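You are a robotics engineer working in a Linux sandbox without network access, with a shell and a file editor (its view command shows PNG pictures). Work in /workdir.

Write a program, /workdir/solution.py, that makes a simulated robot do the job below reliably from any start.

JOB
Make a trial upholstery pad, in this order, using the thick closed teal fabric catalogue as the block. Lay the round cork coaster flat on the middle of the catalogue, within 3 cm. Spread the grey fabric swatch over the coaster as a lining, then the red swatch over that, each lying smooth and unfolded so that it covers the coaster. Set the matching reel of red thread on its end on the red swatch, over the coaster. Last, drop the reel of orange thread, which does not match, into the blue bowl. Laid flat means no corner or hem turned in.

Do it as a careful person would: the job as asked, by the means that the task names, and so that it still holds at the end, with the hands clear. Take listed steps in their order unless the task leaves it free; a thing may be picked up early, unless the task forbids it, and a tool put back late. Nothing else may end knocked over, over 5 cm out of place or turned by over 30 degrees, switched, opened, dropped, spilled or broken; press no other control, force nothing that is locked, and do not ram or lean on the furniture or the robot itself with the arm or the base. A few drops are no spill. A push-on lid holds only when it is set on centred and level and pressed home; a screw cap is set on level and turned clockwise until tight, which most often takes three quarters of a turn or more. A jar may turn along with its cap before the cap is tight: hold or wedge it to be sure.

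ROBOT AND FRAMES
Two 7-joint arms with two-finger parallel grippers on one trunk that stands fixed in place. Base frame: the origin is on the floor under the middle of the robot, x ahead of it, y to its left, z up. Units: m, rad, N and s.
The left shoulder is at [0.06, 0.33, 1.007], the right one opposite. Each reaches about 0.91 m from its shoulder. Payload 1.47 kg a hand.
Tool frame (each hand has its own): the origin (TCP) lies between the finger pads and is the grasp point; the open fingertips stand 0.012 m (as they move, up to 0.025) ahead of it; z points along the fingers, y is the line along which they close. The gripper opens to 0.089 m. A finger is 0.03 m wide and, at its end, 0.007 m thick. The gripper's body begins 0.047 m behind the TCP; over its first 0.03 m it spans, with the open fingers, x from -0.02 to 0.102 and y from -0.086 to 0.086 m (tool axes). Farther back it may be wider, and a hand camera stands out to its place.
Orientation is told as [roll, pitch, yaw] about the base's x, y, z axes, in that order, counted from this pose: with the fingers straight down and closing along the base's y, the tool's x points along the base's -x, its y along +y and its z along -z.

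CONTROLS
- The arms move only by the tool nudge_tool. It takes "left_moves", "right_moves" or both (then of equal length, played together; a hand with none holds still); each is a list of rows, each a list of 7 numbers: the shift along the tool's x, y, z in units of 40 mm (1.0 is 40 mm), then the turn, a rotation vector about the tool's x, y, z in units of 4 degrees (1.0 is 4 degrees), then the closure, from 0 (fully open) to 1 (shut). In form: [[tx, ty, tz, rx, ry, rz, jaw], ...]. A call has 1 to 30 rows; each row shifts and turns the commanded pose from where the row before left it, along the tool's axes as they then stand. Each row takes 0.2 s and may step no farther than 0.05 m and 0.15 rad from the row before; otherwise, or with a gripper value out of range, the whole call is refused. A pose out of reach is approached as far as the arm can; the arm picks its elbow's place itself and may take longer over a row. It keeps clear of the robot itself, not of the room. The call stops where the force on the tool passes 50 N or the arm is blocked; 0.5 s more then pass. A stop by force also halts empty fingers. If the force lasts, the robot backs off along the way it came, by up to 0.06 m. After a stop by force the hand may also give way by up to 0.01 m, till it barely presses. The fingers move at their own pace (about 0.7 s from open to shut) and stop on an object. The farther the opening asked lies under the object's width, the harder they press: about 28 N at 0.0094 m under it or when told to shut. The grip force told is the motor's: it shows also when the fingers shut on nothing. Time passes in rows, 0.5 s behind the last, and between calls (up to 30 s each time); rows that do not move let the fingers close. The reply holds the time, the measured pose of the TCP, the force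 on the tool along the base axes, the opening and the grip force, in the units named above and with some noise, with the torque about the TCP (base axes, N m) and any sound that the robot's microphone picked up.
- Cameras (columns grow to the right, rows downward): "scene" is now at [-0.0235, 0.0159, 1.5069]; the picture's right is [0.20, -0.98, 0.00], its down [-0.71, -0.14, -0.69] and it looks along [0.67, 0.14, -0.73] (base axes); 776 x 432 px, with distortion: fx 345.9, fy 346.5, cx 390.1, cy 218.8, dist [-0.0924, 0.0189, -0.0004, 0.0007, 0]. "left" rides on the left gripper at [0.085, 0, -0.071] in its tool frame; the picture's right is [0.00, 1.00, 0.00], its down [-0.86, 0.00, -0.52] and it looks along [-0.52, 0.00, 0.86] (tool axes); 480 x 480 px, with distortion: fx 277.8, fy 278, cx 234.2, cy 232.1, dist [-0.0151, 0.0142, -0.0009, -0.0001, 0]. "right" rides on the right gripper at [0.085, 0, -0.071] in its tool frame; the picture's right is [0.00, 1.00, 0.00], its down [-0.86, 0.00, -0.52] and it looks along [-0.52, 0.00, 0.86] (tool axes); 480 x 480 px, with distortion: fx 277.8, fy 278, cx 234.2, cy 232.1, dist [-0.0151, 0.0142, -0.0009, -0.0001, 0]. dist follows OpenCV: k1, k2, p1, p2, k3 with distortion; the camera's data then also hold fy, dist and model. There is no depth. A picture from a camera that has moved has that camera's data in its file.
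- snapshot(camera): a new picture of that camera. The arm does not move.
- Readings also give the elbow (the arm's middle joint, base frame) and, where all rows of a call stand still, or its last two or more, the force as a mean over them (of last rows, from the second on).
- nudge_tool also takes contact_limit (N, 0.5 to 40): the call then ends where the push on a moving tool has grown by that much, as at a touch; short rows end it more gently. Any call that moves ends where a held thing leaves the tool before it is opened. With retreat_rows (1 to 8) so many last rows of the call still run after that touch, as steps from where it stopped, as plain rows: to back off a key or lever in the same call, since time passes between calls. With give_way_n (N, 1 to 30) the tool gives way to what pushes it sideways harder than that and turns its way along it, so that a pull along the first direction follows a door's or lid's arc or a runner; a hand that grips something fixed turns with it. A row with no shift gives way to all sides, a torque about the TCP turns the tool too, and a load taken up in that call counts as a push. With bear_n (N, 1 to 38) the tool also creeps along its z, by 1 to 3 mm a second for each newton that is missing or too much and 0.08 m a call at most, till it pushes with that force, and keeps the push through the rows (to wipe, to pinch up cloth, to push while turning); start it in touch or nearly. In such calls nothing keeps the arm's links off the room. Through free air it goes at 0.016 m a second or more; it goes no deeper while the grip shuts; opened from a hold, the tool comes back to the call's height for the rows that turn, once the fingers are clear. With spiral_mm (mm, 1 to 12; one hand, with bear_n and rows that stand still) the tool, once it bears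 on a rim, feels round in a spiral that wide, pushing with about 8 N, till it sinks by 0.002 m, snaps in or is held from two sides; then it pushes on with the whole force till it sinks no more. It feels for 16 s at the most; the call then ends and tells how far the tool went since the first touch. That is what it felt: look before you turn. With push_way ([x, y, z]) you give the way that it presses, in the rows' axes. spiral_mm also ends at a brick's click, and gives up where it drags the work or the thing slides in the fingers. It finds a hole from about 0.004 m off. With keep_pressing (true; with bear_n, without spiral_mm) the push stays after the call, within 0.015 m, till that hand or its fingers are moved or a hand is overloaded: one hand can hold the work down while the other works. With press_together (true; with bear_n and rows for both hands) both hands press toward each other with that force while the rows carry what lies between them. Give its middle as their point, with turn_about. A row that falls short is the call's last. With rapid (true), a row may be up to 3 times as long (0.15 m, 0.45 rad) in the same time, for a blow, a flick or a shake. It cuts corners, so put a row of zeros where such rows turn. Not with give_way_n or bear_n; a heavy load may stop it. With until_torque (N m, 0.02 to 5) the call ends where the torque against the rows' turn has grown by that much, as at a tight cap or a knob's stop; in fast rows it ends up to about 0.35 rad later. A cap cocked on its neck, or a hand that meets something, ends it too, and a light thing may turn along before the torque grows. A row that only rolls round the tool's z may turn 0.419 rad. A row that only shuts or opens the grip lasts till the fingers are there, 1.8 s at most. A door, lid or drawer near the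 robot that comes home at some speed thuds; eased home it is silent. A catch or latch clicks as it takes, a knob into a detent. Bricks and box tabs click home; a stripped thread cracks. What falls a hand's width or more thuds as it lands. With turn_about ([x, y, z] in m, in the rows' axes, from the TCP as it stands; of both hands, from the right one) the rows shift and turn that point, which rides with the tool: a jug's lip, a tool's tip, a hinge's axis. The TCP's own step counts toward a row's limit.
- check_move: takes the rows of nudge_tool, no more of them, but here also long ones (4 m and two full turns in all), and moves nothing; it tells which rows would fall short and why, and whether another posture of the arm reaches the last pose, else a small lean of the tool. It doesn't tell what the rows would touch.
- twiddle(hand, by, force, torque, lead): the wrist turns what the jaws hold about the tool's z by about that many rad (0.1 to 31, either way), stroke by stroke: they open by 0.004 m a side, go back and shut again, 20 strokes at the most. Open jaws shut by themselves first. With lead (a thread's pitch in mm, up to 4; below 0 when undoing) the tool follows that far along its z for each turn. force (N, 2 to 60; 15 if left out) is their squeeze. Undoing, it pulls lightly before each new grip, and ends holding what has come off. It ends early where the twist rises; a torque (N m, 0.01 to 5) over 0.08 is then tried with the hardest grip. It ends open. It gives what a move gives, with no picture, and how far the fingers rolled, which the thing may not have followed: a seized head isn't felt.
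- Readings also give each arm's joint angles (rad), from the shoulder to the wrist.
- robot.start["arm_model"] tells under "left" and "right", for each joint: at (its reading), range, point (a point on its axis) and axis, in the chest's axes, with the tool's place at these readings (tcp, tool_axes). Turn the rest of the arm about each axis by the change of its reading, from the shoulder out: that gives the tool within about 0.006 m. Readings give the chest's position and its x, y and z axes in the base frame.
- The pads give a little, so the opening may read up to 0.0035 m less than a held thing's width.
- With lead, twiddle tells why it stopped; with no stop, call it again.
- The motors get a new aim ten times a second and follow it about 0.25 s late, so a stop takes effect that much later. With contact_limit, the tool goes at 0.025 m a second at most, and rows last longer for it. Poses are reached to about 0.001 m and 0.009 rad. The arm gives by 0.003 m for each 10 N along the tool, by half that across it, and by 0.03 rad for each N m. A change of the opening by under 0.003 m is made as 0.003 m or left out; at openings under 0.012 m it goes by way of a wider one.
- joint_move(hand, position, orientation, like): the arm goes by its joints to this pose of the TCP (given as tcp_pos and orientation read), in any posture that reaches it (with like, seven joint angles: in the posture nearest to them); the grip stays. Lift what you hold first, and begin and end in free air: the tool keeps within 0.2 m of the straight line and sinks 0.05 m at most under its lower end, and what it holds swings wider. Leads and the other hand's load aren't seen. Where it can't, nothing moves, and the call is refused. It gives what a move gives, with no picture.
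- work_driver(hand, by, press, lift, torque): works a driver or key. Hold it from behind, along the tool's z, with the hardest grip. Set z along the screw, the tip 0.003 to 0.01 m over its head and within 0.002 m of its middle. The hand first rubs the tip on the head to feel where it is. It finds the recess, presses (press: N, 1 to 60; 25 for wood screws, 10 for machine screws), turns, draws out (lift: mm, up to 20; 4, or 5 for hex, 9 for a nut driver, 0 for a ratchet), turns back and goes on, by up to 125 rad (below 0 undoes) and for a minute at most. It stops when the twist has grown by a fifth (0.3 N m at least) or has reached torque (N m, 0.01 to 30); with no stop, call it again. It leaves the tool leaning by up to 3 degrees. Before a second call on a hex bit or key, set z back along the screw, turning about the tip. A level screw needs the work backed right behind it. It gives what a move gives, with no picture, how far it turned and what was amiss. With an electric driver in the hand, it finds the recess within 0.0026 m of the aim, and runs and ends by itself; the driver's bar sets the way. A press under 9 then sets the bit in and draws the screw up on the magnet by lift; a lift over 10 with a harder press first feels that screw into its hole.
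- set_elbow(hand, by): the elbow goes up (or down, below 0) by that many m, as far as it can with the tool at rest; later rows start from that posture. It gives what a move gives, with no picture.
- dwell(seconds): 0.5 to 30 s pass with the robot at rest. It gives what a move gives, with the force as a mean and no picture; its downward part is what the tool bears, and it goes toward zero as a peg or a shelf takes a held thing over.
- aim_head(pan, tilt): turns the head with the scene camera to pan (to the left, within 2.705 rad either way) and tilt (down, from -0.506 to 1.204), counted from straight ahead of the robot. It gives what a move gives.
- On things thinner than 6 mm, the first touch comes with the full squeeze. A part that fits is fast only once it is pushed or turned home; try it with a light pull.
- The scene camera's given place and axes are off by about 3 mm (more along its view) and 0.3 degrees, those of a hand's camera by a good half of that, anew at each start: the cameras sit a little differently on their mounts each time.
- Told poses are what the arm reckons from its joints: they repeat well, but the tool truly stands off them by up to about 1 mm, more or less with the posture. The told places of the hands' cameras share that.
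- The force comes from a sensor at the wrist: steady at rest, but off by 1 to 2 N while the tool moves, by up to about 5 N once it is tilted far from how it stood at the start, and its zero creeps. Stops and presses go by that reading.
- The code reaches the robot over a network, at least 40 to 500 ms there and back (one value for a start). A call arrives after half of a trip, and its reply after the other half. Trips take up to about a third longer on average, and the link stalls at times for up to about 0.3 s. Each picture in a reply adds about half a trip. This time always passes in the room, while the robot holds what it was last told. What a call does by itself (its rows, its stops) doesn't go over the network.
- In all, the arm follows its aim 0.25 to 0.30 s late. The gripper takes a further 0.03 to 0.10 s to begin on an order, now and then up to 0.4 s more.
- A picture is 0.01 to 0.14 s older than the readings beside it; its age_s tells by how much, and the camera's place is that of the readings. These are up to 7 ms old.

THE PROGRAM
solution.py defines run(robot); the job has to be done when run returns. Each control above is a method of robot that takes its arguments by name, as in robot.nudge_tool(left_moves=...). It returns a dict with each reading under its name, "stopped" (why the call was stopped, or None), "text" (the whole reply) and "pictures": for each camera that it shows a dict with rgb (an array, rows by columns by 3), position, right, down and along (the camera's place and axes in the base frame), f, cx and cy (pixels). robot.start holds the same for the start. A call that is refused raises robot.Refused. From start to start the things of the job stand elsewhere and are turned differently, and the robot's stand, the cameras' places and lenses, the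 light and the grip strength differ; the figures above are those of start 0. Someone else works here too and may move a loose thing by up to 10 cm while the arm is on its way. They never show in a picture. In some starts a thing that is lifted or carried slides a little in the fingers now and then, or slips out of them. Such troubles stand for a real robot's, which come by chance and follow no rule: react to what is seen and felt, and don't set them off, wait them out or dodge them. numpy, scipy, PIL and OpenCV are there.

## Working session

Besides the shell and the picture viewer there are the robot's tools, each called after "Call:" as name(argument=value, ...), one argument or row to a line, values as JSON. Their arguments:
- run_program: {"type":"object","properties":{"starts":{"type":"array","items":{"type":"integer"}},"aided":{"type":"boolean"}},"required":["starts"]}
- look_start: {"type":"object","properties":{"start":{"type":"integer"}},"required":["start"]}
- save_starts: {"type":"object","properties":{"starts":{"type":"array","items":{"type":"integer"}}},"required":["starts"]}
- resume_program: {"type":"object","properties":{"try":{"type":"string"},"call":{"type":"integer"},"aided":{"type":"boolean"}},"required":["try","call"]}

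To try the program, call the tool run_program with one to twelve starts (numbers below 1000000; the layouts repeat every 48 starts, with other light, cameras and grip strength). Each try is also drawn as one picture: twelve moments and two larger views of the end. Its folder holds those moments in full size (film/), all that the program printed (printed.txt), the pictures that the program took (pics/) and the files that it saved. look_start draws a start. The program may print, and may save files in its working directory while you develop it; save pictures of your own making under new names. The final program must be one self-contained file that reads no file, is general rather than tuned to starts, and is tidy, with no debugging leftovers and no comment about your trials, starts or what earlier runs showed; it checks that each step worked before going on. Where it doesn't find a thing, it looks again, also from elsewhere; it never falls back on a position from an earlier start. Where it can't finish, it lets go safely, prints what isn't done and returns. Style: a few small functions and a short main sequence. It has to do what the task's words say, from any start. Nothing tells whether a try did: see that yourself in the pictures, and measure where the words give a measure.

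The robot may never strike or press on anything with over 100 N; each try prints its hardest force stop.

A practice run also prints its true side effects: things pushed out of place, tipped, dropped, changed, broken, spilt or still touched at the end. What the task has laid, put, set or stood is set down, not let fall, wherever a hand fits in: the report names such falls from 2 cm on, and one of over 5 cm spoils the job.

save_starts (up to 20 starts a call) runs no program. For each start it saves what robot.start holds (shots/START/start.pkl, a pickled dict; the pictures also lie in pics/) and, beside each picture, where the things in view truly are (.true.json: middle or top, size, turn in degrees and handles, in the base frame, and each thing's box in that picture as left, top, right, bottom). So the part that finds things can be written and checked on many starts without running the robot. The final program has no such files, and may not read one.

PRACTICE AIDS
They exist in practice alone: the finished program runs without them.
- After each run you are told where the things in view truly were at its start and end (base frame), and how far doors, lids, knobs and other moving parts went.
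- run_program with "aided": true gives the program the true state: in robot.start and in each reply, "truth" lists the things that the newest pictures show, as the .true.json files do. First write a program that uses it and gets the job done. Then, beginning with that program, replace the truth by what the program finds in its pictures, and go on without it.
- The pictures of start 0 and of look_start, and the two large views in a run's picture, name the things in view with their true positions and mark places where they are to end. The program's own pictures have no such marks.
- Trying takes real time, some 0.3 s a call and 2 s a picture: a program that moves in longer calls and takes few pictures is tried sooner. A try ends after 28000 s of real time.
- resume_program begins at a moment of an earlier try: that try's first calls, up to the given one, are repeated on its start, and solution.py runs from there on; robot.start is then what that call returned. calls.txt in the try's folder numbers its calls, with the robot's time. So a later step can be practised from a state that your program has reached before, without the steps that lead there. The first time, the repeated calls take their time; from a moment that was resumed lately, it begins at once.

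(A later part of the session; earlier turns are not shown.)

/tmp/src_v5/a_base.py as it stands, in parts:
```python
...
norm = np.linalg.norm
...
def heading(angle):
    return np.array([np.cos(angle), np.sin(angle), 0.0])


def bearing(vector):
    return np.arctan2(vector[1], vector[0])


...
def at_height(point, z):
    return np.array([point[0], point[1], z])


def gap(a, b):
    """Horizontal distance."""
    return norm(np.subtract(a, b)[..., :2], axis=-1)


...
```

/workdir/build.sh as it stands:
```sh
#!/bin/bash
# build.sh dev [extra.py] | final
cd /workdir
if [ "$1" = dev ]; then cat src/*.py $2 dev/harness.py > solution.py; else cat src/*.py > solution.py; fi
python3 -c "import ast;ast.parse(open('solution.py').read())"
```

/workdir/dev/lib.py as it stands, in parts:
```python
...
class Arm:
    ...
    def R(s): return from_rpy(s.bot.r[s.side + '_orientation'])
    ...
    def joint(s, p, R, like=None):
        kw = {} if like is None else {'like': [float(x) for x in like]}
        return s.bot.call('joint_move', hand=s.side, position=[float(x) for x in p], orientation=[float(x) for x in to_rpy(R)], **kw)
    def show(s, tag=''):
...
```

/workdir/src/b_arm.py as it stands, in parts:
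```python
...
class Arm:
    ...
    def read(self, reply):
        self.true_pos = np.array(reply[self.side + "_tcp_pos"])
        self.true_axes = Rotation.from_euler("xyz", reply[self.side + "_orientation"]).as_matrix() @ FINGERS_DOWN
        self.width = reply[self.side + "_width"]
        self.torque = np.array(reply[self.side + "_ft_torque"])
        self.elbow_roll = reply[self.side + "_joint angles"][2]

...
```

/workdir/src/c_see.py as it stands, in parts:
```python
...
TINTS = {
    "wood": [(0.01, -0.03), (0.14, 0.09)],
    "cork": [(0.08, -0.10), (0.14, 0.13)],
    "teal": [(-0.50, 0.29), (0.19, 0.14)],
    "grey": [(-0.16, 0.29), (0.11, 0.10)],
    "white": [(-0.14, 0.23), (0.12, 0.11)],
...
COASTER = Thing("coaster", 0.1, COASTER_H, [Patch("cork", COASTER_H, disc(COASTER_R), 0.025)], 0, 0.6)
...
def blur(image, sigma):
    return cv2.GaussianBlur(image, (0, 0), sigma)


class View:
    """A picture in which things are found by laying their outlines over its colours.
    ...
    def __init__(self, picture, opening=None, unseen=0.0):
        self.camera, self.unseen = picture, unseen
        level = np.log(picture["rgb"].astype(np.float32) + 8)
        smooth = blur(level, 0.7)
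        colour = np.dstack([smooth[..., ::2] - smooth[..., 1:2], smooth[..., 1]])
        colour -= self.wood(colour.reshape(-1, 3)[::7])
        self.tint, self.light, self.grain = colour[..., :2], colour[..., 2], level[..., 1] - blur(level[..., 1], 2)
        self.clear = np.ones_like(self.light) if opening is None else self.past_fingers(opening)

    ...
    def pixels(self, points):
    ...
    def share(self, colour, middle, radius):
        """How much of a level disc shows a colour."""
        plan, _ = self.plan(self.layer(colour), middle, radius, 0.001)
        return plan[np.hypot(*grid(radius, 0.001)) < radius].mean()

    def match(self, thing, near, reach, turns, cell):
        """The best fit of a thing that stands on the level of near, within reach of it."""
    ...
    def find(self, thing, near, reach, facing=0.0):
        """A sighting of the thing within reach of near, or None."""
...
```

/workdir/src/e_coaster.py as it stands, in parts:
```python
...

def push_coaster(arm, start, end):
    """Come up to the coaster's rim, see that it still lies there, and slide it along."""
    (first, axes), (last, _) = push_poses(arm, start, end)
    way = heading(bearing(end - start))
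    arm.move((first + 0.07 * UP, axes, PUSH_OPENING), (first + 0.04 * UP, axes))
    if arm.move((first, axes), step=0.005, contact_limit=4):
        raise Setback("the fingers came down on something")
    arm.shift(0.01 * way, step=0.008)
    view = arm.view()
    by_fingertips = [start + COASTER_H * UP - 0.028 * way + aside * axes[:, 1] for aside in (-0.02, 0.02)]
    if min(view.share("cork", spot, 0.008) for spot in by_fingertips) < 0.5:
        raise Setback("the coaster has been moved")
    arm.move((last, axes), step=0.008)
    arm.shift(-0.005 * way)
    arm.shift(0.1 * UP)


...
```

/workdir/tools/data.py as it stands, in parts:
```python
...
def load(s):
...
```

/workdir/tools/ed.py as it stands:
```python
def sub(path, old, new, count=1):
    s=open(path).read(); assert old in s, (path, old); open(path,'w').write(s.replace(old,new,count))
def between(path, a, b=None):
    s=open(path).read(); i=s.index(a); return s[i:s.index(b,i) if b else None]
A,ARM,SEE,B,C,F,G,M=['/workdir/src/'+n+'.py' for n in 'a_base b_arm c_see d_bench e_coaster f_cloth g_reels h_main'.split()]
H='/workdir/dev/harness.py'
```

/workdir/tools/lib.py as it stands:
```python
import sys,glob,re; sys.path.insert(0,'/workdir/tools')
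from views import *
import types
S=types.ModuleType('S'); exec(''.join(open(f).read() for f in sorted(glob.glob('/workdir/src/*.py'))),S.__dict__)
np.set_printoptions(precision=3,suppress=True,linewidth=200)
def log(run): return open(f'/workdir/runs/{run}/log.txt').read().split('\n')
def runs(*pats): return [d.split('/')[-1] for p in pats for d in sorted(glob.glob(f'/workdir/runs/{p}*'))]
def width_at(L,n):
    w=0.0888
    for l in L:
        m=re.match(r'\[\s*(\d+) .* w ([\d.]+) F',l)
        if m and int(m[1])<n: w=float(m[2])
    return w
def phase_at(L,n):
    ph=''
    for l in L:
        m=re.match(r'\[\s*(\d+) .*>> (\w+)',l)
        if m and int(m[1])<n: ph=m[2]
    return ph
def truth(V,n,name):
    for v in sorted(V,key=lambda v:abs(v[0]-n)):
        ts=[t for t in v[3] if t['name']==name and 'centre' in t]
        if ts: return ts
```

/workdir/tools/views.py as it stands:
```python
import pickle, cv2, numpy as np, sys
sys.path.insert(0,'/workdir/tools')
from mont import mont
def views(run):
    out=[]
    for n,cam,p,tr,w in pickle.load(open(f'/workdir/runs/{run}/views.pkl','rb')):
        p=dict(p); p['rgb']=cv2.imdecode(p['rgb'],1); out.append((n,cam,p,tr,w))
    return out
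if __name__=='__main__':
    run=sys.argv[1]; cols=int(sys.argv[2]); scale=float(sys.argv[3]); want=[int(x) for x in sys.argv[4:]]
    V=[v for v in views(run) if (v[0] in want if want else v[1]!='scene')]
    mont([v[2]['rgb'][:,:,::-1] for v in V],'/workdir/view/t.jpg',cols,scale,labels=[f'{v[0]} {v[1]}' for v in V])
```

View /workdir/view/t.jpg

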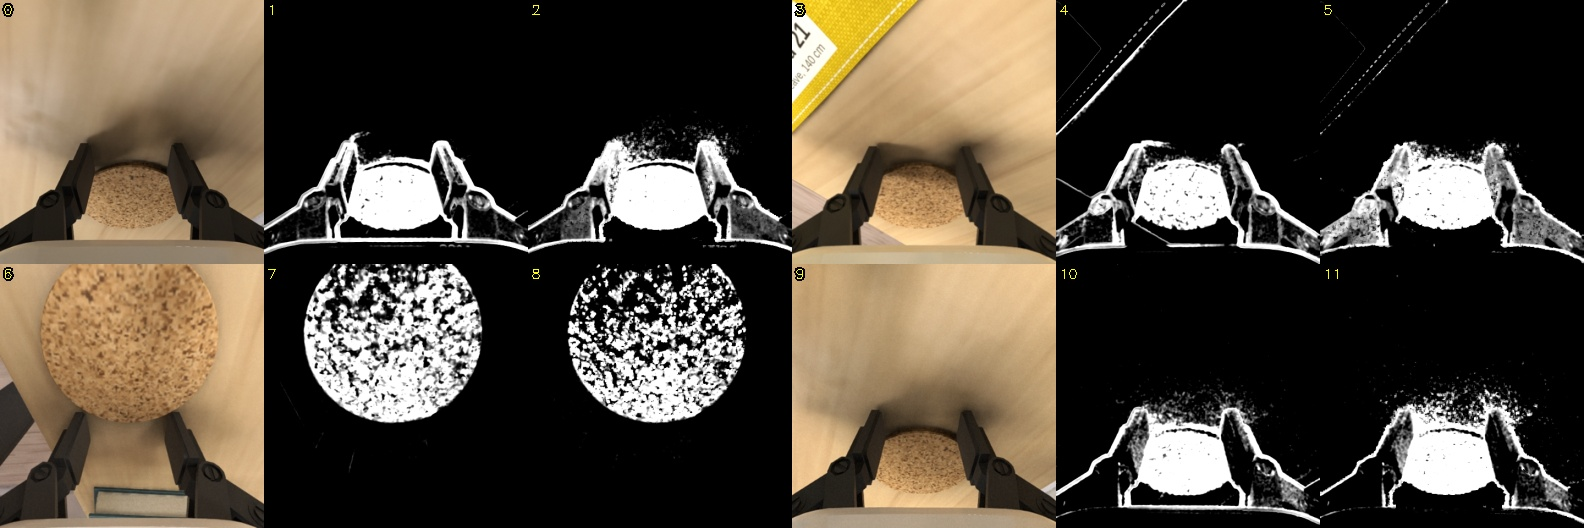

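```bash
cd /workdir && cat > /tmp/g6.py <<'P'
import sys; sys.path.insert(0,'/workdir/tools')
from lib import *
import cv2, pickle
from multiprocessing import Pool
cv2.setNumThreads(1)
D=pickle.load(open('/tmp/D.pkl','rb'))
def variants(view):
    tint=S.blur(view.tint,1.2); mid,tol=S.TINTS['cork']
    fit=np.clip(2.5-1.5*np.linalg.norm((tint-mid)/tol,axis=2),0,1)
    g=S.blur(abs(view.grain),1.5); dim=np.exp(np.minimum(S.blur(view.light,1.5)+0.2,0)); gl=g*dim
    n=np.percentile(g,25); nl=np.percentile(gl,25)
    out={'old':np.clip(g/0.015-1,0,1),'rel':np.clip((g-n-0.008)/0.012,0,1),'rellin':np.clip((gl-n-0.006)/0.01,0,1),'rellin2':np.clip((gl-1.5*n-0.003)/0.01,0,1)}
    return {k:(fit*v).astype(np.float32) for k,v in out.items()}
def one(d):
    if d['coaster'] is None: return None
    view=S.View(d['p'],d['w']); c=d['coaster']; foot=S.at_height(c,c[2]-0.003)
    px=view.pixels(c[None,None])[0,0]; H,W=view.light.shape
    inview=25<px[0]<W-25 and 25<px[1]<H-25 and view.clear[int(px[1]),int(px[0])]>0
    T=S.COASTER._replace(least_score=0); res={}
    near=S.at_height(0.6*S.heading(d['ahead']),0.75) if d['cam']=='scene' else S.at_height(np.array(d['p']['position'])+0.3*np.array(d['p']['along']),0.75)
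    for k,L in variants(view).items():
        view.layer=lambda colour,L=L:L
        t=view.match(T,foot,0.01,[0],0.00125).score if inview else np.nan
        clear=view.clear.copy()
        r=int(d['p']['f']*0.06/np.linalg.norm(c-d['p']['position'])); cv2.circle(view.clear,(int(px[0]),int(px[1])),r,0,-1)
        f=view.find(T,near,0.7 if d['cam']=='scene' else 0.35)
        view.clear=clear
        res[k]=(t,f.score,*f.at[:2])
    return d['name'],d['cam']=='scene',res
with Pool(2) as p: R=[r for r in p.map(one,D) if r]
for scene in True,False:
    print('scene' if scene else 'hand')
    for k in R[0][2]:
        A=np.array([r[2][k] for r in R if r[1]==scene]); ok=~np.isnan(A[:,0])
        print(f'{k:8s} true pct2,5,10,25,50',np.percentile(A[ok,0],[2,5,10,25,50]),'false 50,90,97,100',np.percentile(A[:,1],[50,90,97,100]),'beaten',int((A[ok,1]>A[ok,0]).sum()),'of',ok.sum())
C={}
for run in runs('037','041'):
    try: V=views(run); L=log(run)
    except Exception: continue
    for n,cam,p,tr,w in V[:14]:
        if cam=='scene' or phase_at(L,n)!='push_coaster' or p['position'][2]>0.9: continue
        c=np.array([t for t in tr if t['name']=='coaster'][0]['centre']); view=S.View(p,w)
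        y=np.array(p['right']); tz=np.array([0,0,-1.]); tcp=np.array(p['position'])-0.085*np.cross(y,tz)+0.071*tz
        if S.gap(c,tcp)>0.06: continue
        way=S.heading(S.bearing(c-tcp))
        for k,Ly in variants(view).items():
            view.layer=lambda colour,Ly=Ly:Ly
            C.setdefault(k,[]).append((min(view.share('cork',c+0.003*S.UP-0.028*way+a*y,0.008) for a in(-0.02,0.02)),max(view.share('cork',c+0.003*S.UP-0.068*way+a*y,0.008) for a in (-0.012,0,0.012))))
for k,v in C.items(): v=np.array(v); print(k,'close cork',np.sort(v[:,0])[:4],'wood',np.sort(v[:,1])[-4:])
P
python3 /tmp/g6.py
```

```text
scene
old      true pct2,5,10,25,50 [0.51  0.549 0.582 0.625 0.689] false 50,90,97,100 [0.537 0.594 0.616 0.639] beaten 10 of 109
rel      true pct2,5,10,25,50 [0.503 0.556 0.58  0.643 0.714] false 50,90,97,100 [0.543 0.606 0.618 0.653] beaten 10 of 109
rellin   true pct2,5,10,25,50 [0.494 0.533 0.56  0.615 0.696] false 50,90,97,100 [0.56  0.604 0.635 0.649] beaten 12 of 109
rellin2  true pct2,5,10,25,50 [0.493 0.528 0.574 0.634 0.701] false 50,90,97,100 [0.553 0.605 0.628 0.656] beaten 14 of 109
hand
old      true pct2,5,10,25,50 [0.426 0.586 0.71  0.839 0.885] false 50,90,97,100 [0.157 0.227 0.302 0.409] beaten 1 of 133
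rel      true pct2,5,10,25,50 [0.425 0.602 0.712 0.85  0.892] false 50,90,97,100 [0.157 0.227 0.308 0.383] beaten 1 of 133
rellin   true pct2,5,10,25,50 [0.422 0.596 0.705 0.839 0.878] false 50,90,97,100 [0.168 0.233 0.316 0.374] beaten 1 of 133
rellin2  true pct2,5,10,25,50 [0.422 0.596 0.707 0.846 0.882] false 50,90,97,100 [0.164 0.229 0.312 0.356] beaten 1 of 133
old close cork [0.81  0.836 0.856 0.881] wood [0.156 0.223 0.228 0.413]
rel close cork [0.828 0.833 0.893 0.916] wood [0.217 0.222 0.265 0.411]
rellin close cork [0.866 0.868 0.909 0.923] wood [0.063 0.085 0.11  0.14 ]
rellin2 close cork [0.848 0.862 0.876 0.907] wood [0.083 0.107 0.136 0.142]
```

```bash
cd /workdir && python3 - <<'P'
s=open('/tmp/g6.py').read()
i=s.index("    n=np.percentile(g,25)"); j=s.index("    return {k:(fit*v)")
s=s[:i]+'''    e=np.sqrt(abs(cv2.cornerMinEigenVal(view.grain,5,ksize=1))); n=np.percentile(e,25)
    d2=np.exp(np.minimum(view.light+0.3,0)); e2=np.sqrt(abs(cv2.cornerMinEigenVal(view.grain*d2,5,ksize=1))); n2=np.percentile(e2,25)
    out={'eig':np.clip((e-1.3*n-0.006)/0.01,0,1),'eiglin':np.clip((e2-1.3*n2-0.006)/0.01,0,1),'eiglin2':np.clip((e2-1.5*n2-0.003)/0.008,0,1)}
'''+s[j:]
open('/tmp/g7.py','w').write(s)
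P
python3 /tmp/g7.py
```

```text
scene
eig      true pct2,5,10,25,50 [0.599 0.629 0.657 0.702 0.777] false 50,90,97,100 [0.518 0.579 0.593 0.606] beaten 2 of 109
eiglin   true pct2,5,10,25,50 [0.599 0.628 0.657 0.702 0.78 ] false 50,90,97,100 [0.518 0.579 0.595 0.608] beaten 2 of 109
eiglin2  true pct2,5,10,25,50 [0.573 0.606 0.639 0.696 0.763] false 50,90,97,100 [0.533 0.586 0.593 0.621] beaten 3 of 109
hand
eig      true pct2,5,10,25,50 [0.425 0.605 0.737 0.871 0.905] false 50,90,97,100 [0.114 0.183 0.236 0.317] beaten 1 of 133
eiglin   true pct2,5,10,25,50 [0.424 0.603 0.734 0.87  0.905] false 50,90,97,100 [0.113 0.182 0.236 0.297] beaten 1 of 133
eiglin2  true pct2,5,10,25,50 [0.425 0.606 0.732 0.868 0.898] false 50,90,97,100 [0.119 0.186 0.241 0.296] beaten 1 of 133
eig close cork [0.764 0.803 0.878 0.894] wood [0.387 0.432 0.529 0.764]
eiglin close cork [0.767 0.804 0.878 0.896] wood [0.013 0.047 0.054 0.118]
eiglin2 close cork [0.802 0.839 0.897 0.91 ] wood [0.041 0.066 0.086 0.122]
```

```bash
cd /workdir && python3 - <<'P'
import sys; sys.path.insert(0,'tools')
from ed import *
sub(SEE,'''        self.tint, self.light, self.grain = colour[..., :2], colour[..., 2], level[..., 1] - blur(level[..., 1], 2)
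''','''        self.tint, self.light = colour[..., :2], colour[..., 2]
        self.grain = (level[..., 1] - blur(level[..., 1], 2)) * np.exp(np.minimum(self.light + 0.3, 0))
''')
P
./build.sh dev && grep -n "grain" src/*.py
```

```text
src/c_see.py:73:        self.grain = (level[..., 1] - blur(level[..., 1], 2)) * np.exp(np.minimum(self.light + 0.3, 0))
src/c_see.py:101:            speckle = np.sqrt(abs(cv2.cornerMinEigenVal(self.grain, 5, ksize=1)))
```

Call:
run_program(
  starts=[102,111,112,113,114,115,116,117,118,119,120,121],
  aided=true,
)

```text
start 102: the program ran to its end; ended at 483 s after 217 calls; force stops 0; side effects: none; picture: runs/043_start102/film.png
truly, at the start (base frame, m): coaster middle [0.623, 0.451, 0.753], turned -83.0 degrees; fabric catalogue middle [0.555, 0.243, 0.764], turned 77.0 degrees; fabric swatch middle [0.796, 0.089, 0.751], its own corners [[0.729, 0.153, 0.751], [0.733, 0.024, 0.751], [0.862, 0.026, 0.751], [0.858, 0.155, 0.751]], 100% lying open; coaster top [0.623, 0.451, 0.756], turned -83.0 degrees; fabric swatch middle [0.796, -0.071, 0.751], its own corners [[0.734, -0.003, 0.752], [0.728, -0.132, 0.751], [0.857, -0.139, 0.751], [0.863, -0.01, 0.751]], 100% lying open; thread spool middle [0.704, -0.253, 0.771], turned -29.0 degrees; thread spool middle [0.464, -0.158, 0.771], turned -93.0 degrees; slop bowl middle [0.592, -0.487, 0.793], turned 132.0 degrees; fabric catalogue cover middle [0.551, 0.243, 0.776], turned to -0.0 degrees (shut 0.0, open 178.0)
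truly, at the end (base frame, m): fabric catalogue middle [0.555, 0.243, 0.764], turned 77.0 degrees; fabric swatch middle [0.56, 0.245, 0.783], its own corners [[0.53, 0.331, 0.779], [0.475, 0.215, 0.779], [0.592, 0.16, 0.779], [0.644, 0.278, 0.779]], 100% lying open; coaster top [0.559, 0.243, 0.784], turned -65.0 degrees; fabric swatch middle [0.561, 0.245, 0.785], its own corners [[0.485, 0.193, 0.779], [0.612, 0.172, 0.779], [0.636, 0.294, 0.779], [0.51, 0.319, 0.779]], 100% lying open; thread spool middle [0.557, 0.244, 0.808], turned 96.0 degrees; thread spool middle [0.593, -0.489, 0.777], turned -134.0 degrees; slop bowl middle [0.592, -0.487, 0.793], turned 132.0 degrees
truly, parts that move: fabric catalogue cover turns from 0 (shut) to 178 (open) degrees: -0 at the start, -0 to -0 on the way, -0 at the end; sticky lint roll turns from 0 (shut) to 360 (open) degrees: -0 at the start, -0 to -0 on the way, -0 at the end; sewing drawer slides from 0 (shut) to 320 (open) mm: 0 at the start, 0 to 0 on the way, 0 at the end; dial turns from 0 (shut) to 355 (open) degrees: 0 at the start, 0 to 0 on the way, 0 at the end; linen drawer slides from 0 (shut) to 320 (open) mm: 0 at the start, 0 to 0 on the way, 0 at the end

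start 111: the program ran to its end; ended at 324 s after 178 calls; force stops 0; side effects: none; picture: runs/043_start111/film.png
truly, at the start (base frame, m): coaster middle [0.28, 0.565, 0.753], turned 134.0 degrees; fabric catalogue middle [0.471, 0.449, 0.764], turned -31.0 degrees; fabric swatch middle [0.535, 0.662, 0.751], its own corners [[0.442, 0.659, 0.751], [0.537, 0.571, 0.751], [0.626, 0.663, 0.751], [0.532, 0.752, 0.751]], 100% lying open; coaster top [0.28, 0.565, 0.756], turned 134.0 degrees; fabric swatch middle [0.648, 0.548, 0.751], its own corners [[0.556, 0.553, 0.752], [0.643, 0.457, 0.751], [0.74, 0.544, 0.751], [0.652, 0.639, 0.751]], 100% lying open; thread spool middle [0.377, 0.337, 0.771], turned 26.0 degrees; thread spool middle [0.578, 0.246, 0.771], turned -45.0 degrees; slop bowl middle [0.807, 0.107, 0.793], turned 171.0 degrees; fabric catalogue cover middle [0.473, 0.452, 0.776], turned to -0.0 degrees (shut 0.0, open 178.0)
truly, at the end (base frame, m): fabric catalogue middle [0.471, 0.449, 0.764], turned -31.0 degrees; fabric swatch middle [0.472, 0.454, 0.783], its own corners [[0.38, 0.444, 0.779], [0.482, 0.364, 0.779], [0.562, 0.464, 0.779], [0.459, 0.543, 0.779]], 100% lying open; coaster top [0.473, 0.45, 0.784], turned 147.0 degrees; fabric swatch middle [0.467, 0.454, 0.785], its own corners [[0.377, 0.443, 0.781], [0.479, 0.364, 0.781], [0.558, 0.466, 0.781], [0.453, 0.542, 0.78]], 100% lying open; thread spool middle [0.478, 0.448, 0.808], turned 8.0 degrees; thread spool middle [0.809, 0.107, 0.777], turned -46.0 degrees; slop bowl middle [0.807, 0.107, 0.793], turned 171.0 degrees
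truly, parts that move: fabric catalogue cover turns from 0 (shut) to 178 (open) degrees: -0 at the start, -0 to -0 on the way, -0 at the end; sewing drawer slides from 0 (shut) to 320 (open) mm: 0 at the start, 0 to 0 on the way, 0 at the end; sticky lint roll turns from 0 (shut) to 360 (open) degrees: -0 at the start, -0 to -0 on the way, -0 at the end; dial turns from 0 (shut) to 355 (open) degrees: 0 at the start, 0 to 0 on the way, 0 at the end; linen drawer slides from 0 (shut) to 320 (open) mm: 0 at the start, 0 to 0 on the way, 0 at the end

start 112: the program ran to its end; ended at 326 s after 157 calls; force stops 0; side effects: none; picture: runs/043_start112/film.png
truly, at the start (base frame, m): coaster middle [0.583, 0.29, 0.753], turned -127.0 degrees; fabric catalogue middle [0.519, -0.074, 0.764], turned -75.0 degrees; fabric swatch middle [0.796, 0.039, 0.751], its own corners [[0.729, 0.103, 0.751], [0.733, -0.026, 0.751], [0.862, -0.024, 0.751], [0.858, 0.105, 0.751]], 100% lying open; coaster top [0.583, 0.29, 0.756], turned -127.0 degrees; fabric swatch middle [0.796, -0.121, 0.751], its own corners [[0.734, -0.053, 0.752], [0.728, -0.182, 0.751], [0.857, -0.189, 0.751], [0.863, -0.06, 0.751]], 100% lying open; thread spool middle [0.599, -0.262, 0.771], turned -164.0 degrees; thread spool middle [0.482, -0.29, 0.771], turned -104.0 degrees; slop bowl middle [0.56, -0.465, 0.793], turned -39.0 degrees; fabric catalogue cover middle [0.522, -0.074, 0.776], turned to -0.0 degrees (shut 0.0, open 178.0)
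truly, at the end (base frame, m): fabric catalogue middle [0.519, -0.075, 0.764], turned -75.0 degrees; fabric swatch middle [0.52, -0.085, 0.783], its own corners [[0.562, -0.006, 0.779], [0.439, -0.046, 0.779], [0.48, -0.167, 0.779], [0.6, -0.12, 0.779]], 100% lying open; coaster top [0.52, -0.077, 0.784], turned -104.0 degrees; fabric swatch middle [0.518, -0.07, 0.786], its own corners [[0.446, -0.015, 0.779], [0.465, -0.143, 0.782], [0.592, -0.123, 0.781], [0.567, 0.004, 0.779]], 100% lying open; thread spool middle [0.519, -0.076, 0.808], turned -112.0 degrees; thread spool middle [0.559, -0.464, 0.777], turned -126.0 degrees; slop bowl middle [0.56, -0.465, 0.793], turned -39.0 degrees
truly, parts that move: fabric catalogue cover turns from 0 (shut) to 178 (open) degrees: -0 at the start, -0 to -0 on the way, -0 at the end; sewing drawer slides from 0 (shut) to 320 (open) mm: 0 at the start, 0 to 0 on the way, 0 at the end; sticky lint roll turns from 0 (shut) to 360 (open) degrees: -0 at the start, -0 to -0 on the way, -0 at the end; dial turns from 0 (shut) to 355 (open) degrees: 0 at the start, 0 to 0 on the way, 0 at the end; linen drawer slides from 0 (shut) to 320 (open) mm: 0 at the start, 0 to 0 on the way, 0 at the end

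start 113: the program ran to its end; ended at 268 s after 149 calls; force stops 0; side effects: none; picture: runs/043_start113/film.png
truly, at the start (base frame, m): coaster middle [0.631, 0.46, 0.753], turned -89.0 degrees; fabric catalogue middle [0.582, 0.278, 0.764], turned -3.0 degrees; fabric swatch middle [0.796, 0.139, 0.751], its own corners [[0.729, 0.203, 0.751], [0.733, 0.074, 0.751], [0.862, 0.076, 0.751], [0.858, 0.205, 0.751]], 100% lying open; coaster top [0.631, 0.46, 0.756], turned -89.0 degrees; fabric swatch middle [0.796, -0.021, 0.751], its own corners [[0.734, 0.047, 0.752], [0.728, -0.082, 0.751], [0.857, -0.089, 0.751], [0.863, 0.04, 0.751]], 100% lying open; thread spool middle [0.592, -0.128, 0.771], turned 96.0 degrees; thread spool middle [0.472, 0.014, 0.771], turned 7.0 degrees; slop bowl middle [0.602, -0.279, 0.793], turned -146.0 degrees; fabric catalogue cover middle [0.582, 0.282, 0.776], turned to -0.0 degrees (shut 0.0, open 178.0)
truly, at the end (base frame, m): fabric catalogue middle [0.582, 0.278, 0.764], turned -3.0 degrees; fabric swatch middle [0.583, 0.281, 0.783], its own corners [[0.517, 0.346, 0.779], [0.521, 0.216, 0.779], [0.646, 0.216, 0.779], [0.646, 0.346, 0.779]], 100% lying open; coaster top [0.584, 0.281, 0.784], turned -58.0 degrees; fabric swatch middle [0.583, 0.281, 0.785], its own corners [[0.543, 0.362, 0.779], [0.503, 0.24, 0.779], [0.625, 0.202, 0.779], [0.657, 0.326, 0.779]], 100% lying open; thread spool middle [0.583, 0.282, 0.808], turned 145.0 degrees; thread spool middle [0.603, -0.278, 0.777], turned -3.0 degrees; slop bowl middle [0.602, -0.279, 0.793], turned -146.0 degrees
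truly, parts that move: fabric catalogue cover turns from 0 (shut) to 178 (open) degrees: -0 at the start, -0 to -0 on the way, -0 at the end; sewing drawer slides from 0 (shut) to 320 (open) mm: 0 at the start, 0 to 0 on the way, 0 at the end; sticky lint roll turns from 0 (shut) to 360 (open) degrees: -0 at the start, -0 to -0 on the way, -0 at the end; dial turns from 0 (shut) to 355 (open) degrees: 0 at the start, 0 to 0 on the way, 0 at the end

start 114: the program ran to its end; ended at 316 s after 183 calls; force stops 0; side effects: none; picture: runs/043_start114/film.png
truly, at the start (base frame, m): coaster middle [0.56, 0.315, 0.753], turned -57.0 degrees; fabric catalogue middle [0.587, -0.09, 0.764], turned 13.0 degrees; fabric swatch middle [0.796, 0.039, 0.751], its own corners [[0.729, 0.103, 0.751], [0.733, -0.026, 0.751], [0.862, -0.024, 0.751], [0.858, 0.105, 0.751]], 100% lying open; coaster top [0.56, 0.315, 0.756], turned -57.0 degrees; fabric swatch middle [0.796, -0.121, 0.751], its own corners [[0.734, -0.053, 0.752], [0.728, -0.182, 0.751], [0.857, -0.189, 0.751], [0.863, -0.06, 0.751]], 100% lying open; thread spool middle [0.693, -0.319, 0.771], turned -123.0 degrees; thread spool middle [0.612, -0.234, 0.771], turned -36.0 degrees; slop bowl middle [0.553, -0.359, 0.793], turned -11.0 degrees; fabric catalogue cover middle [0.587, -0.086, 0.776], turned to -0.0 degrees (shut 0.0, open 178.0)
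truly, at the end (base frame, m): fabric catalogue middle [0.587, -0.09, 0.764], turned 13.0 degrees; fabric swatch middle [0.587, -0.098, 0.783], its own corners [[0.63, -0.018, 0.779], [0.506, -0.057, 0.779], [0.545, -0.179, 0.779], [0.668, -0.136, 0.779]], 100% lying open; coaster top [0.587, -0.093, 0.784], turned -28.0 degrees; fabric swatch middle [0.591, -0.096, 0.785], its own corners [[0.507, -0.058, 0.781], [0.556, -0.178, 0.781], [0.671, -0.137, 0.78], [0.628, -0.015, 0.781]], 100% lying open; thread spool middle [0.588, -0.093, 0.808], turned -9.0 degrees; thread spool middle [0.555, -0.36, 0.777], turned 6.0 degrees; slop bowl middle [0.553, -0.359, 0.793], turned -11.0 degrees
truly, parts that move: fabric catalogue cover turns from 0 (shut) to 178 (open) degrees: -0 at the start, -0 to -0 on the way, -0 at the end; sewing drawer slides from 0 (shut) to 320 (open) mm: 0 at the start, 0 to 0 on the way, 0 at the end; sticky lint roll turns from 0 (shut) to 360 (open) degrees: -0 at the start, -0 to -0 on the way, -0 at the end; dial turns from 0 (shut) to 355 (open) degrees: 0 at the start, 0 to 0 on the way, 0 at the end

start 115: the program ran to its end; ended at 278 s after 151 calls; force stops 0; side effects: none; picture: runs/043_start115/film.png
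truly, at the start (base frame, m): coaster middle [0.541, 0.187, 0.753], turned -146.0 degrees; fabric catalogue middle [0.621, -0.177, 0.764], turned 16.0 degrees; fabric swatch middle [0.846, 0.039, 0.751], its own corners [[0.779, 0.103, 0.751], [0.783, -0.026, 0.751], [0.912, -0.024, 0.751], [0.908, 0.105, 0.751]], 100% lying open; coaster top [0.541, 0.187, 0.756], turned -146.0 degrees; fabric swatch middle [0.846, -0.121, 0.751], its own corners [[0.784, -0.053, 0.752], [0.778, -0.182, 0.751], [0.907, -0.189, 0.751], [0.913, -0.06, 0.751]], 100% lying open; thread spool middle [0.518, -0.411, 0.771], turned -176.0 degrees; thread spool middle [0.673, -0.493, 0.771], turned 96.0 degrees; slop bowl middle [0.615, -0.636, 0.793], turned 82.0 degrees; fabric catalogue cover middle [0.62, -0.173, 0.776], turned to -0.0 degrees (shut 0.0, open 178.0)
truly, at the end (base frame, m): fabric catalogue middle [0.621, -0.177, 0.764], turned 16.0 degrees; fabric swatch middle [0.621, -0.178, 0.783], its own corners [[0.642, -0.09, 0.779], [0.533, -0.16, 0.779], [0.605, -0.267, 0.779], [0.709, -0.19, 0.779]], 100% lying open; coaster top [0.622, -0.176, 0.784], turned -119.0 degrees; fabric swatch middle [0.624, -0.181, 0.785], its own corners [[0.541, -0.141, 0.78], [0.587, -0.262, 0.779], [0.704, -0.221, 0.779], [0.663, -0.1, 0.779]], 100% lying open; thread spool middle [0.621, -0.177, 0.808], turned -151.0 degrees; thread spool middle [0.616, -0.637, 0.777], turned 98.0 degrees; slop bowl middle [0.615, -0.636, 0.793], turned 82.0 degrees
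truly, parts that move: fabric catalogue cover turns from 0 (shut) to 178 (open) degrees: -0 at the start, -0 to -0 on the way, -0 at the end; sewing drawer slides from 0 (shut) to 320 (open) mm: 0 at the start, 0 to 0 on the way, 0 at the end; sticky lint roll turns from 0 (shut) to 360 (open) degrees: -0 at the start, -0 to -0 on the way, -0 at the end; dial turns from 0 (shut) to 355 (open) degrees: 0 at the start, 0 to 0 on the way, 0 at the end; linen drawer slides from 0 (shut) to 320 (open) mm: 0 at the start, 0 to 0 on the way, 0 at the end; iron heat dial turns from 0 (shut) to 270 (open) degrees: 0 at the start, 0 to 0 on the way, 0 at the end

start 116: the program ran to its end; ended at 349 s after 179 calls; force stops 0; side effects: none; picture: runs/043_start116/film.png
truly, at the start (base frame, m): coaster middle [0.648, 0.324, 0.753], turned 96.0 degrees; fabric catalogue middle [0.536, 0.103, 0.764], turned 91.0 degrees; fabric swatch middle [0.796, 0.089, 0.751], its own corners [[0.729, 0.153, 0.751], [0.733, 0.024, 0.751], [0.862, 0.026, 0.751], [0.858, 0.155, 0.751]], 100% lying open; coaster top [0.648, 0.324, 0.756], turned 96.0 degrees; fabric swatch middle [0.796, -0.071, 0.751], its own corners [[0.734, -0.003, 0.752], [0.728, -0.132, 0.751], [0.857, -0.139, 0.751], [0.863, -0.01, 0.751]], 100% lying open; thread spool middle [0.541, -0.263, 0.771], turned -71.0 degrees; thread spool middle [0.7, -0.251, 0.771], turned -23.0 degrees; slop bowl middle [0.523, -0.559, 0.793], turned -40.0 degrees; fabric catalogue cover middle [0.532, 0.103, 0.776], turned to -0.0 degrees (shut 0.0, open 178.0)
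truly, at the end (base frame, m): fabric catalogue middle [0.536, 0.103, 0.764], turned 91.0 degrees; fabric swatch middle [0.539, 0.102, 0.783], its own corners [[0.471, 0.162, 0.779], [0.48, 0.034, 0.779], [0.608, 0.042, 0.779], [0.595, 0.171, 0.779]], 100% lying open; coaster top [0.536, 0.096, 0.784], turned 127.0 degrees; fabric swatch middle [0.537, 0.095, 0.785], its own corners [[0.473, 0.161, 0.781], [0.473, 0.032, 0.78], [0.598, 0.029, 0.779], [0.601, 0.158, 0.78]], 100% lying open; thread spool middle [0.537, 0.096, 0.808], turned -38.0 degrees; thread spool middle [0.523, -0.558, 0.777], turned -39.0 degrees; slop bowl middle [0.523, -0.559, 0.793], turned -40.0 degrees
truly, parts that move: fabric catalogue cover turns from 0 (shut) to 178 (open) degrees: -0 at the start, -0 to -0 on the way, -0 at the end; sewing drawer slides from 0 (shut) to 320 (open) mm: 0 at the start, 0 to 0 on the way, 0 at the end; sticky lint roll turns from 0 (shut) to 360 (open) degrees: -0 at the start, -0 to -0 on the way, -0 at the end; dial turns from 0 (shut) to 355 (open) degrees: 0 at the start, 0 to 0 on the way, 0 at the end; linen drawer slides from 0 (shut) to 320 (open) mm: 0 at the start, 0 to 0 on the way, 0 at the end; iron heat dial turns from 0 (shut) to 270 (open) degrees: 0 at the start, 0 to 0 on the way, 0 at the end

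start 117: the program ran to its end; ended at 365 s after 192 calls; force stops 0; side effects: none; picture: runs/043_start117/film.png
truly, at the start (base frame, m): coaster middle [0.563, 0.353, 0.753], turned 30.0 degrees; fabric catalogue middle [0.532, -0.018, 0.764], turned 63.0 degrees; fabric swatch middle [0.796, 0.089, 0.751], its own corners [[0.729, 0.153, 0.751], [0.733, 0.024, 0.751], [0.862, 0.026, 0.751], [0.858, 0.155, 0.751]], 100% lying open; coaster top [0.563, 0.353, 0.756], turned 30.0 degrees; fabric swatch middle [0.796, -0.071, 0.751], its own corners [[0.734, -0.003, 0.752], [0.728, -0.132, 0.751], [0.857, -0.139, 0.751], [0.863, -0.01, 0.751]], 100% lying open; thread spool middle [0.48, -0.23, 0.771], turned -48.0 degrees; thread spool middle [0.696, -0.206, 0.771], turned 35.0 degrees; slop bowl middle [0.616, -0.333, 0.793], turned -178.0 degrees; fabric catalogue cover middle [0.529, -0.016, 0.776], turned to -0.0 degrees (shut 0.0, open 178.0); spare sofa leg middle [0.8, -0.26, 0.879], turned -86.0 degrees
truly, at the end (base frame, m): fabric catalogue middle [0.532, -0.018, 0.764], turned 63.0 degrees; fabric swatch middle [0.535, -0.019, 0.783], its own corners [[0.492, 0.061, 0.779], [0.457, -0.064, 0.779], [0.582, -0.096, 0.779], [0.607, 0.031, 0.779]], 100% lying open; coaster top [0.535, -0.018, 0.784], turned 49.0 degrees; fabric swatch middle [0.547, -0.007, 0.786], its own corners [[0.474, -0.062, 0.788], [0.601, -0.077, 0.779], [0.621, 0.043, 0.779], [0.494, 0.064, 0.78]], 100% lying open; thread spool middle [0.533, -0.014, 0.808], turned -10.0 degrees; thread spool middle [0.614, -0.332, 0.777], turned 80.0 degrees; slop bowl middle [0.616, -0.333, 0.793], turned -178.0 degrees
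truly, parts that move: fabric catalogue cover turns from 0 (shut) to 178 (open) degrees: -0 at the start, -0 to -0 on the way, -0 at the end; sewing drawer slides from 0 (shut) to 320 (open) mm: 0 at the start, 0 to 0 on the way, 0 at the end; sticky lint roll turns from 0 (shut) to 360 (open) degrees: -0 at the start, -0 to -0 on the way, -0 at the end; dial turns from 0 (shut) to 355 (open) degrees: 0 at the start, 0 to 0 on the way, 0 at the end

start 118: the program ran to its end; ended at 299 s after 169 calls; force stops 0; side effects: none; picture: runs/043_start118/film.png
truly, at the start (base frame, m): coaster middle [0.474, 0.394, 0.753], turned 37.0 degrees; fabric catalogue middle [0.501, 0.151, 0.764], turned 89.0 degrees; fabric swatch middle [0.746, 0.139, 0.751], its own corners [[0.679, 0.203, 0.751], [0.683, 0.074, 0.751], [0.812, 0.076, 0.751], [0.808, 0.205, 0.751]], 100% lying open; coaster top [0.474, 0.394, 0.756], turned 37.0 degrees; fabric swatch middle [0.746, -0.021, 0.751], its own corners [[0.684, 0.047, 0.752], [0.678, -0.082, 0.751], [0.807, -0.089, 0.751], [0.813, 0.04, 0.751]], 100% lying open; thread spool middle [0.643, -0.175, 0.771], turned -97.0 degrees; thread spool middle [0.447, -0.105, 0.771], turned 73.0 degrees; slop bowl middle [0.508, -0.493, 0.793], turned -26.0 degrees; fabric catalogue cover middle [0.497, 0.151, 0.776], turned to -0.0 degrees (shut 0.0, open 178.0); spare sofa leg middle [0.75, -0.21, 0.879], turned -86.0 degrees; spare corner block middle [0.75, -0.21, 0.769], turned -86.0 degrees
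truly, at the end (base frame, m): fabric catalogue middle [0.501, 0.151, 0.764], turned 89.0 degrees; fabric swatch middle [0.503, 0.152, 0.783], its own corners [[0.441, 0.22, 0.779], [0.437, 0.09, 0.779], [0.565, 0.086, 0.779], [0.566, 0.215, 0.779]], 100% lying open; coaster top [0.502, 0.145, 0.784], turned 57.0 degrees; fabric swatch middle [0.508, 0.142, 0.786], its own corners [[0.445, 0.208, 0.781], [0.446, 0.081, 0.779], [0.568, 0.075, 0.779], [0.572, 0.203, 0.78]], 100% lying open; thread spool middle [0.507, 0.149, 0.808], turned -50.0 degrees; thread spool middle [0.511, -0.494, 0.777], turned 25.0 degrees; slop bowl middle [0.508, -0.493, 0.793], turned -26.0 degrees
truly, parts that move: fabric catalogue cover turns from 0 (shut) to 178 (open) degrees: -0 at the start, -0 to -0 on the way, -0 at the end; sticky lint roll turns from 0 (shut) to 360 (open) degrees: -0 at the start, -0 to -0 on the way, -0 at the end; sewing drawer slides from 0 (shut) to 320 (open) mm: 0 at the start, 0 to 0 on the way, 0 at the end; dial turns from 0 (shut) to 355 (open) degrees: 0 at the start, 0 to 0 on the way, 0 at the end; linen drawer slides from 0 (shut) to 320 (open) mm: 0 at the start, 0 to 0 on the way, 0 at the end; iron heat dial turns from 0 (shut) to 270 (open) degrees: 0 at the start, 0 to 0 on the way, 0 at the end

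start 119: the program ran to its end; ended at 270 s after 155 calls; force stops 0; side effects: none; picture: runs/043_start119/film.png
truly, at the start (base frame, m): coaster middle [0.56, 0.466, 0.753], turned -94.0 degrees; fabric catalogue middle [0.556, 0.046, 0.764], turned -124.0 degrees; fabric swatch middle [0.796, 0.089, 0.751], its own corners [[0.729, 0.153, 0.751], [0.733, 0.024, 0.751], [0.862, 0.026, 0.751], [0.858, 0.155, 0.751]], 100% lying open; coaster top [0.56, 0.466, 0.756], turned -94.0 degrees; fabric swatch middle [0.796, -0.071, 0.751], its own corners [[0.734, -0.003, 0.752], [0.728, -0.132, 0.751], [0.857, -0.139, 0.751], [0.863, -0.01, 0.751]], 100% lying open; thread spool middle [0.688, -0.27, 0.771], turned 18.0 degrees; thread spool middle [0.7, -0.137, 0.771], turned -11.0 degrees; slop bowl middle [0.525, -0.366, 0.793], turned -39.0 degrees; fabric catalogue cover middle [0.559, 0.044, 0.776], turned to -0.0 degrees (shut 0.0, open 178.0)
truly, at the end (base frame, m): fabric catalogue middle [0.556, 0.046, 0.764], turned -124.0 degrees; fabric swatch middle [0.559, 0.048, 0.783], its own corners [[0.554, 0.14, 0.779], [0.468, 0.043, 0.779], [0.565, -0.042, 0.779], [0.648, 0.057, 0.779]], 100% lying open; coaster top [0.557, 0.045, 0.784], turned -71.0 degrees; fabric swatch middle [0.551, 0.051, 0.785], its own corners [[0.464, 0.026, 0.779], [0.577, -0.035, 0.781], [0.638, 0.078, 0.779], [0.523, 0.135, 0.779]], 100% lying open; thread spool middle [0.556, 0.045, 0.808], turned 64.0 degrees; thread spool middle [0.525, -0.369, 0.777], turned -31.0 degrees; slop bowl middle [0.525, -0.366, 0.793], turned -39.0 degrees
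truly, parts that move: fabric catalogue cover turns from 0 (shut) to 178 (open) degrees: -0 at the start, -0 to -0 on the way, -0 at the end; sewing drawer slides from 0 (shut) to 320 (open) mm: 0 at the start, 0 to 0 on the way, 0 at the end; sticky lint roll turns from 0 (shut) to 360 (open) degrees: -0 at the start, -0 to -0 on the way, -0 at the end; dial turns from 0 (shut) to 355 (open) degrees: 0 at the start, 0 to 0 on the way, 0 at the end; linen drawer slides from 0 (shut) to 320 (open) mm: 0 at the start, 0 to 0 on the way, 0 at the end

start 120: the program ran to its end; ended at 337 s after 176 calls; force stops 0; side effects: none; picture: runs/043_start120/film.png
truly, at the start (base frame, m): coaster middle [0.498, 0.349, 0.753], turned -76.0 degrees; fabric catalogue middle [0.486, -0.081, 0.764], turned -93.0 degrees; fabric swatch middle [0.746, 0.039, 0.751], its own corners [[0.679, 0.103, 0.751], [0.683, -0.026, 0.751], [0.812, -0.024, 0.751], [0.808, 0.105, 0.751]], 100% lying open; coaster top [0.498, 0.349, 0.756], turned -76.0 degrees; fabric swatch middle [0.746, -0.121, 0.751], its own corners [[0.684, -0.053, 0.752], [0.678, -0.182, 0.751], [0.807, -0.189, 0.751], [0.813, -0.06, 0.751]], 100% lying open; thread spool middle [0.561, -0.369, 0.771], turned -107.0 degrees; thread spool middle [0.416, -0.383, 0.771], turned 13.0 degrees; slop bowl middle [0.463, -0.558, 0.793], turned 136.0 degrees; fabric catalogue cover middle [0.49, -0.081, 0.776], turned to -0.0 degrees (shut 0.0, open 178.0)
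truly, at the end (base frame, m): fabric catalogue middle [0.486, -0.081, 0.764], turned -93.0 degrees; fabric swatch middle [0.483, -0.079, 0.783], its own corners [[0.413, -0.019, 0.779], [0.425, -0.148, 0.779], [0.551, -0.14, 0.779], [0.542, -0.011, 0.779]], 100% lying open; coaster top [0.488, -0.08, 0.784], turned -62.0 degrees; fabric swatch middle [0.485, -0.082, 0.785], its own corners [[0.418, -0.019, 0.781], [0.424, -0.148, 0.781], [0.548, -0.146, 0.779], [0.547, -0.017, 0.781]], 100% lying open; thread spool middle [0.49, -0.08, 0.808], turned -72.0 degrees; thread spool middle [0.482, -0.535, 0.77], turned -128.0 degrees; slop bowl middle [0.463, -0.558, 0.793], turned 136.0 degrees
truly, parts that move: fabric catalogue cover turns from 0 (shut) to 178 (open) degrees: -0 at the start, -0 to -0 on the way, -0 at the end; sewing drawer slides from 0 (shut) to 320 (open) mm: 0 at the start, 0 to 0 on the way, 0 at the end; sticky lint roll turns from 0 (shut) to 360 (open) degrees: -0 at the start, -0 to -0 on the way, -0 at the end; dial turns from 0 (shut) to 355 (open) degrees: 0 at the start, 0 to 0 on the way, 0 at the end; linen drawer slides from 0 (shut) to 320 (open) mm: 0 at the start, 0 to 0 on the way, 0 at the end

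start 121: the program ran to its end; ended at 309 s after 173 calls; force stops 0; side effects: none; picture: runs/043_start121/film.png
truly, at the start (base frame, m): coaster middle [0.504, 0.419, 0.753], turned -159.0 degrees; fabric catalogue middle [0.504, 0.053, 0.764], turned -176.0 degrees; fabric swatch middle [0.746, 0.139, 0.751], its own corners [[0.679, 0.203, 0.751], [0.683, 0.074, 0.751], [0.812, 0.076, 0.751], [0.808, 0.205, 0.751]], 100% lying open; coaster top [0.504, 0.419, 0.756], turned -159.0 degrees; fabric swatch middle [0.746, -0.021, 0.751], its own corners [[0.684, 0.047, 0.752], [0.678, -0.082, 0.751], [0.807, -0.089, 0.751], [0.813, 0.04, 0.751]], 100% lying open; thread spool middle [0.409, -0.237, 0.771], turned 72.0 degrees; thread spool middle [0.579, -0.118, 0.771], turned -35.0 degrees; slop bowl middle [0.452, -0.388, 0.793], turned -14.0 degrees; fabric catalogue cover middle [0.504, 0.05, 0.776], turned to -0.0 degrees (shut 0.0, open 178.0); spare sofa leg middle [0.75, -0.21, 0.879], turned -86.0 degrees; spare corner block middle [0.75, -0.21, 0.769], turned -86.0 degrees
truly, at the end (base frame, m): fabric catalogue middle [0.504, 0.053, 0.764], turned -176.0 degrees; fabric swatch middle [0.511, 0.053, 0.783], its own corners [[0.434, 0.103, 0.779], [0.462, -0.023, 0.779], [0.588, 0.005, 0.779], [0.556, 0.131, 0.779]], 100% lying open; coaster top [0.511, 0.051, 0.784], turned -132.0 degrees; fabric swatch middle [0.514, 0.056, 0.785], its own corners [[0.444, 0.114, 0.781], [0.458, -0.015, 0.78], [0.586, 0.0, 0.78], [0.566, 0.127, 0.779]], 100% lying open; thread spool middle [0.509, 0.054, 0.808], turned 140.0 degrees; thread spool middle [0.457, -0.4, 0.77], turned -115.0 degrees; slop bowl middle [0.452, -0.388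, 0.793], turned -14.0 degrees
truly, parts that move: fabric catalogue cover turns from 0 (shut) to 178 (open) degrees: -0 at the start, -0 to -0 on the way, -0 at the end; sewing drawer slides from 0 (shut) to 320 (open) mm: 0 at the start, 0 to 0 on the way, 0 at the end; sticky lint roll turns from 0 (shut) to 360 (open) degrees: -0 at the start, -0 to -0 on the way, -0 at the end; dial turns from 0 (shut) to 355 (open) degrees: 0 at the start, 0 to 0 on the way, 0 at the end; linen drawer slides from 0 (shut) to 320 (open) mm: 0 at the start, 0 to 0 on the way, 0 at the end
```

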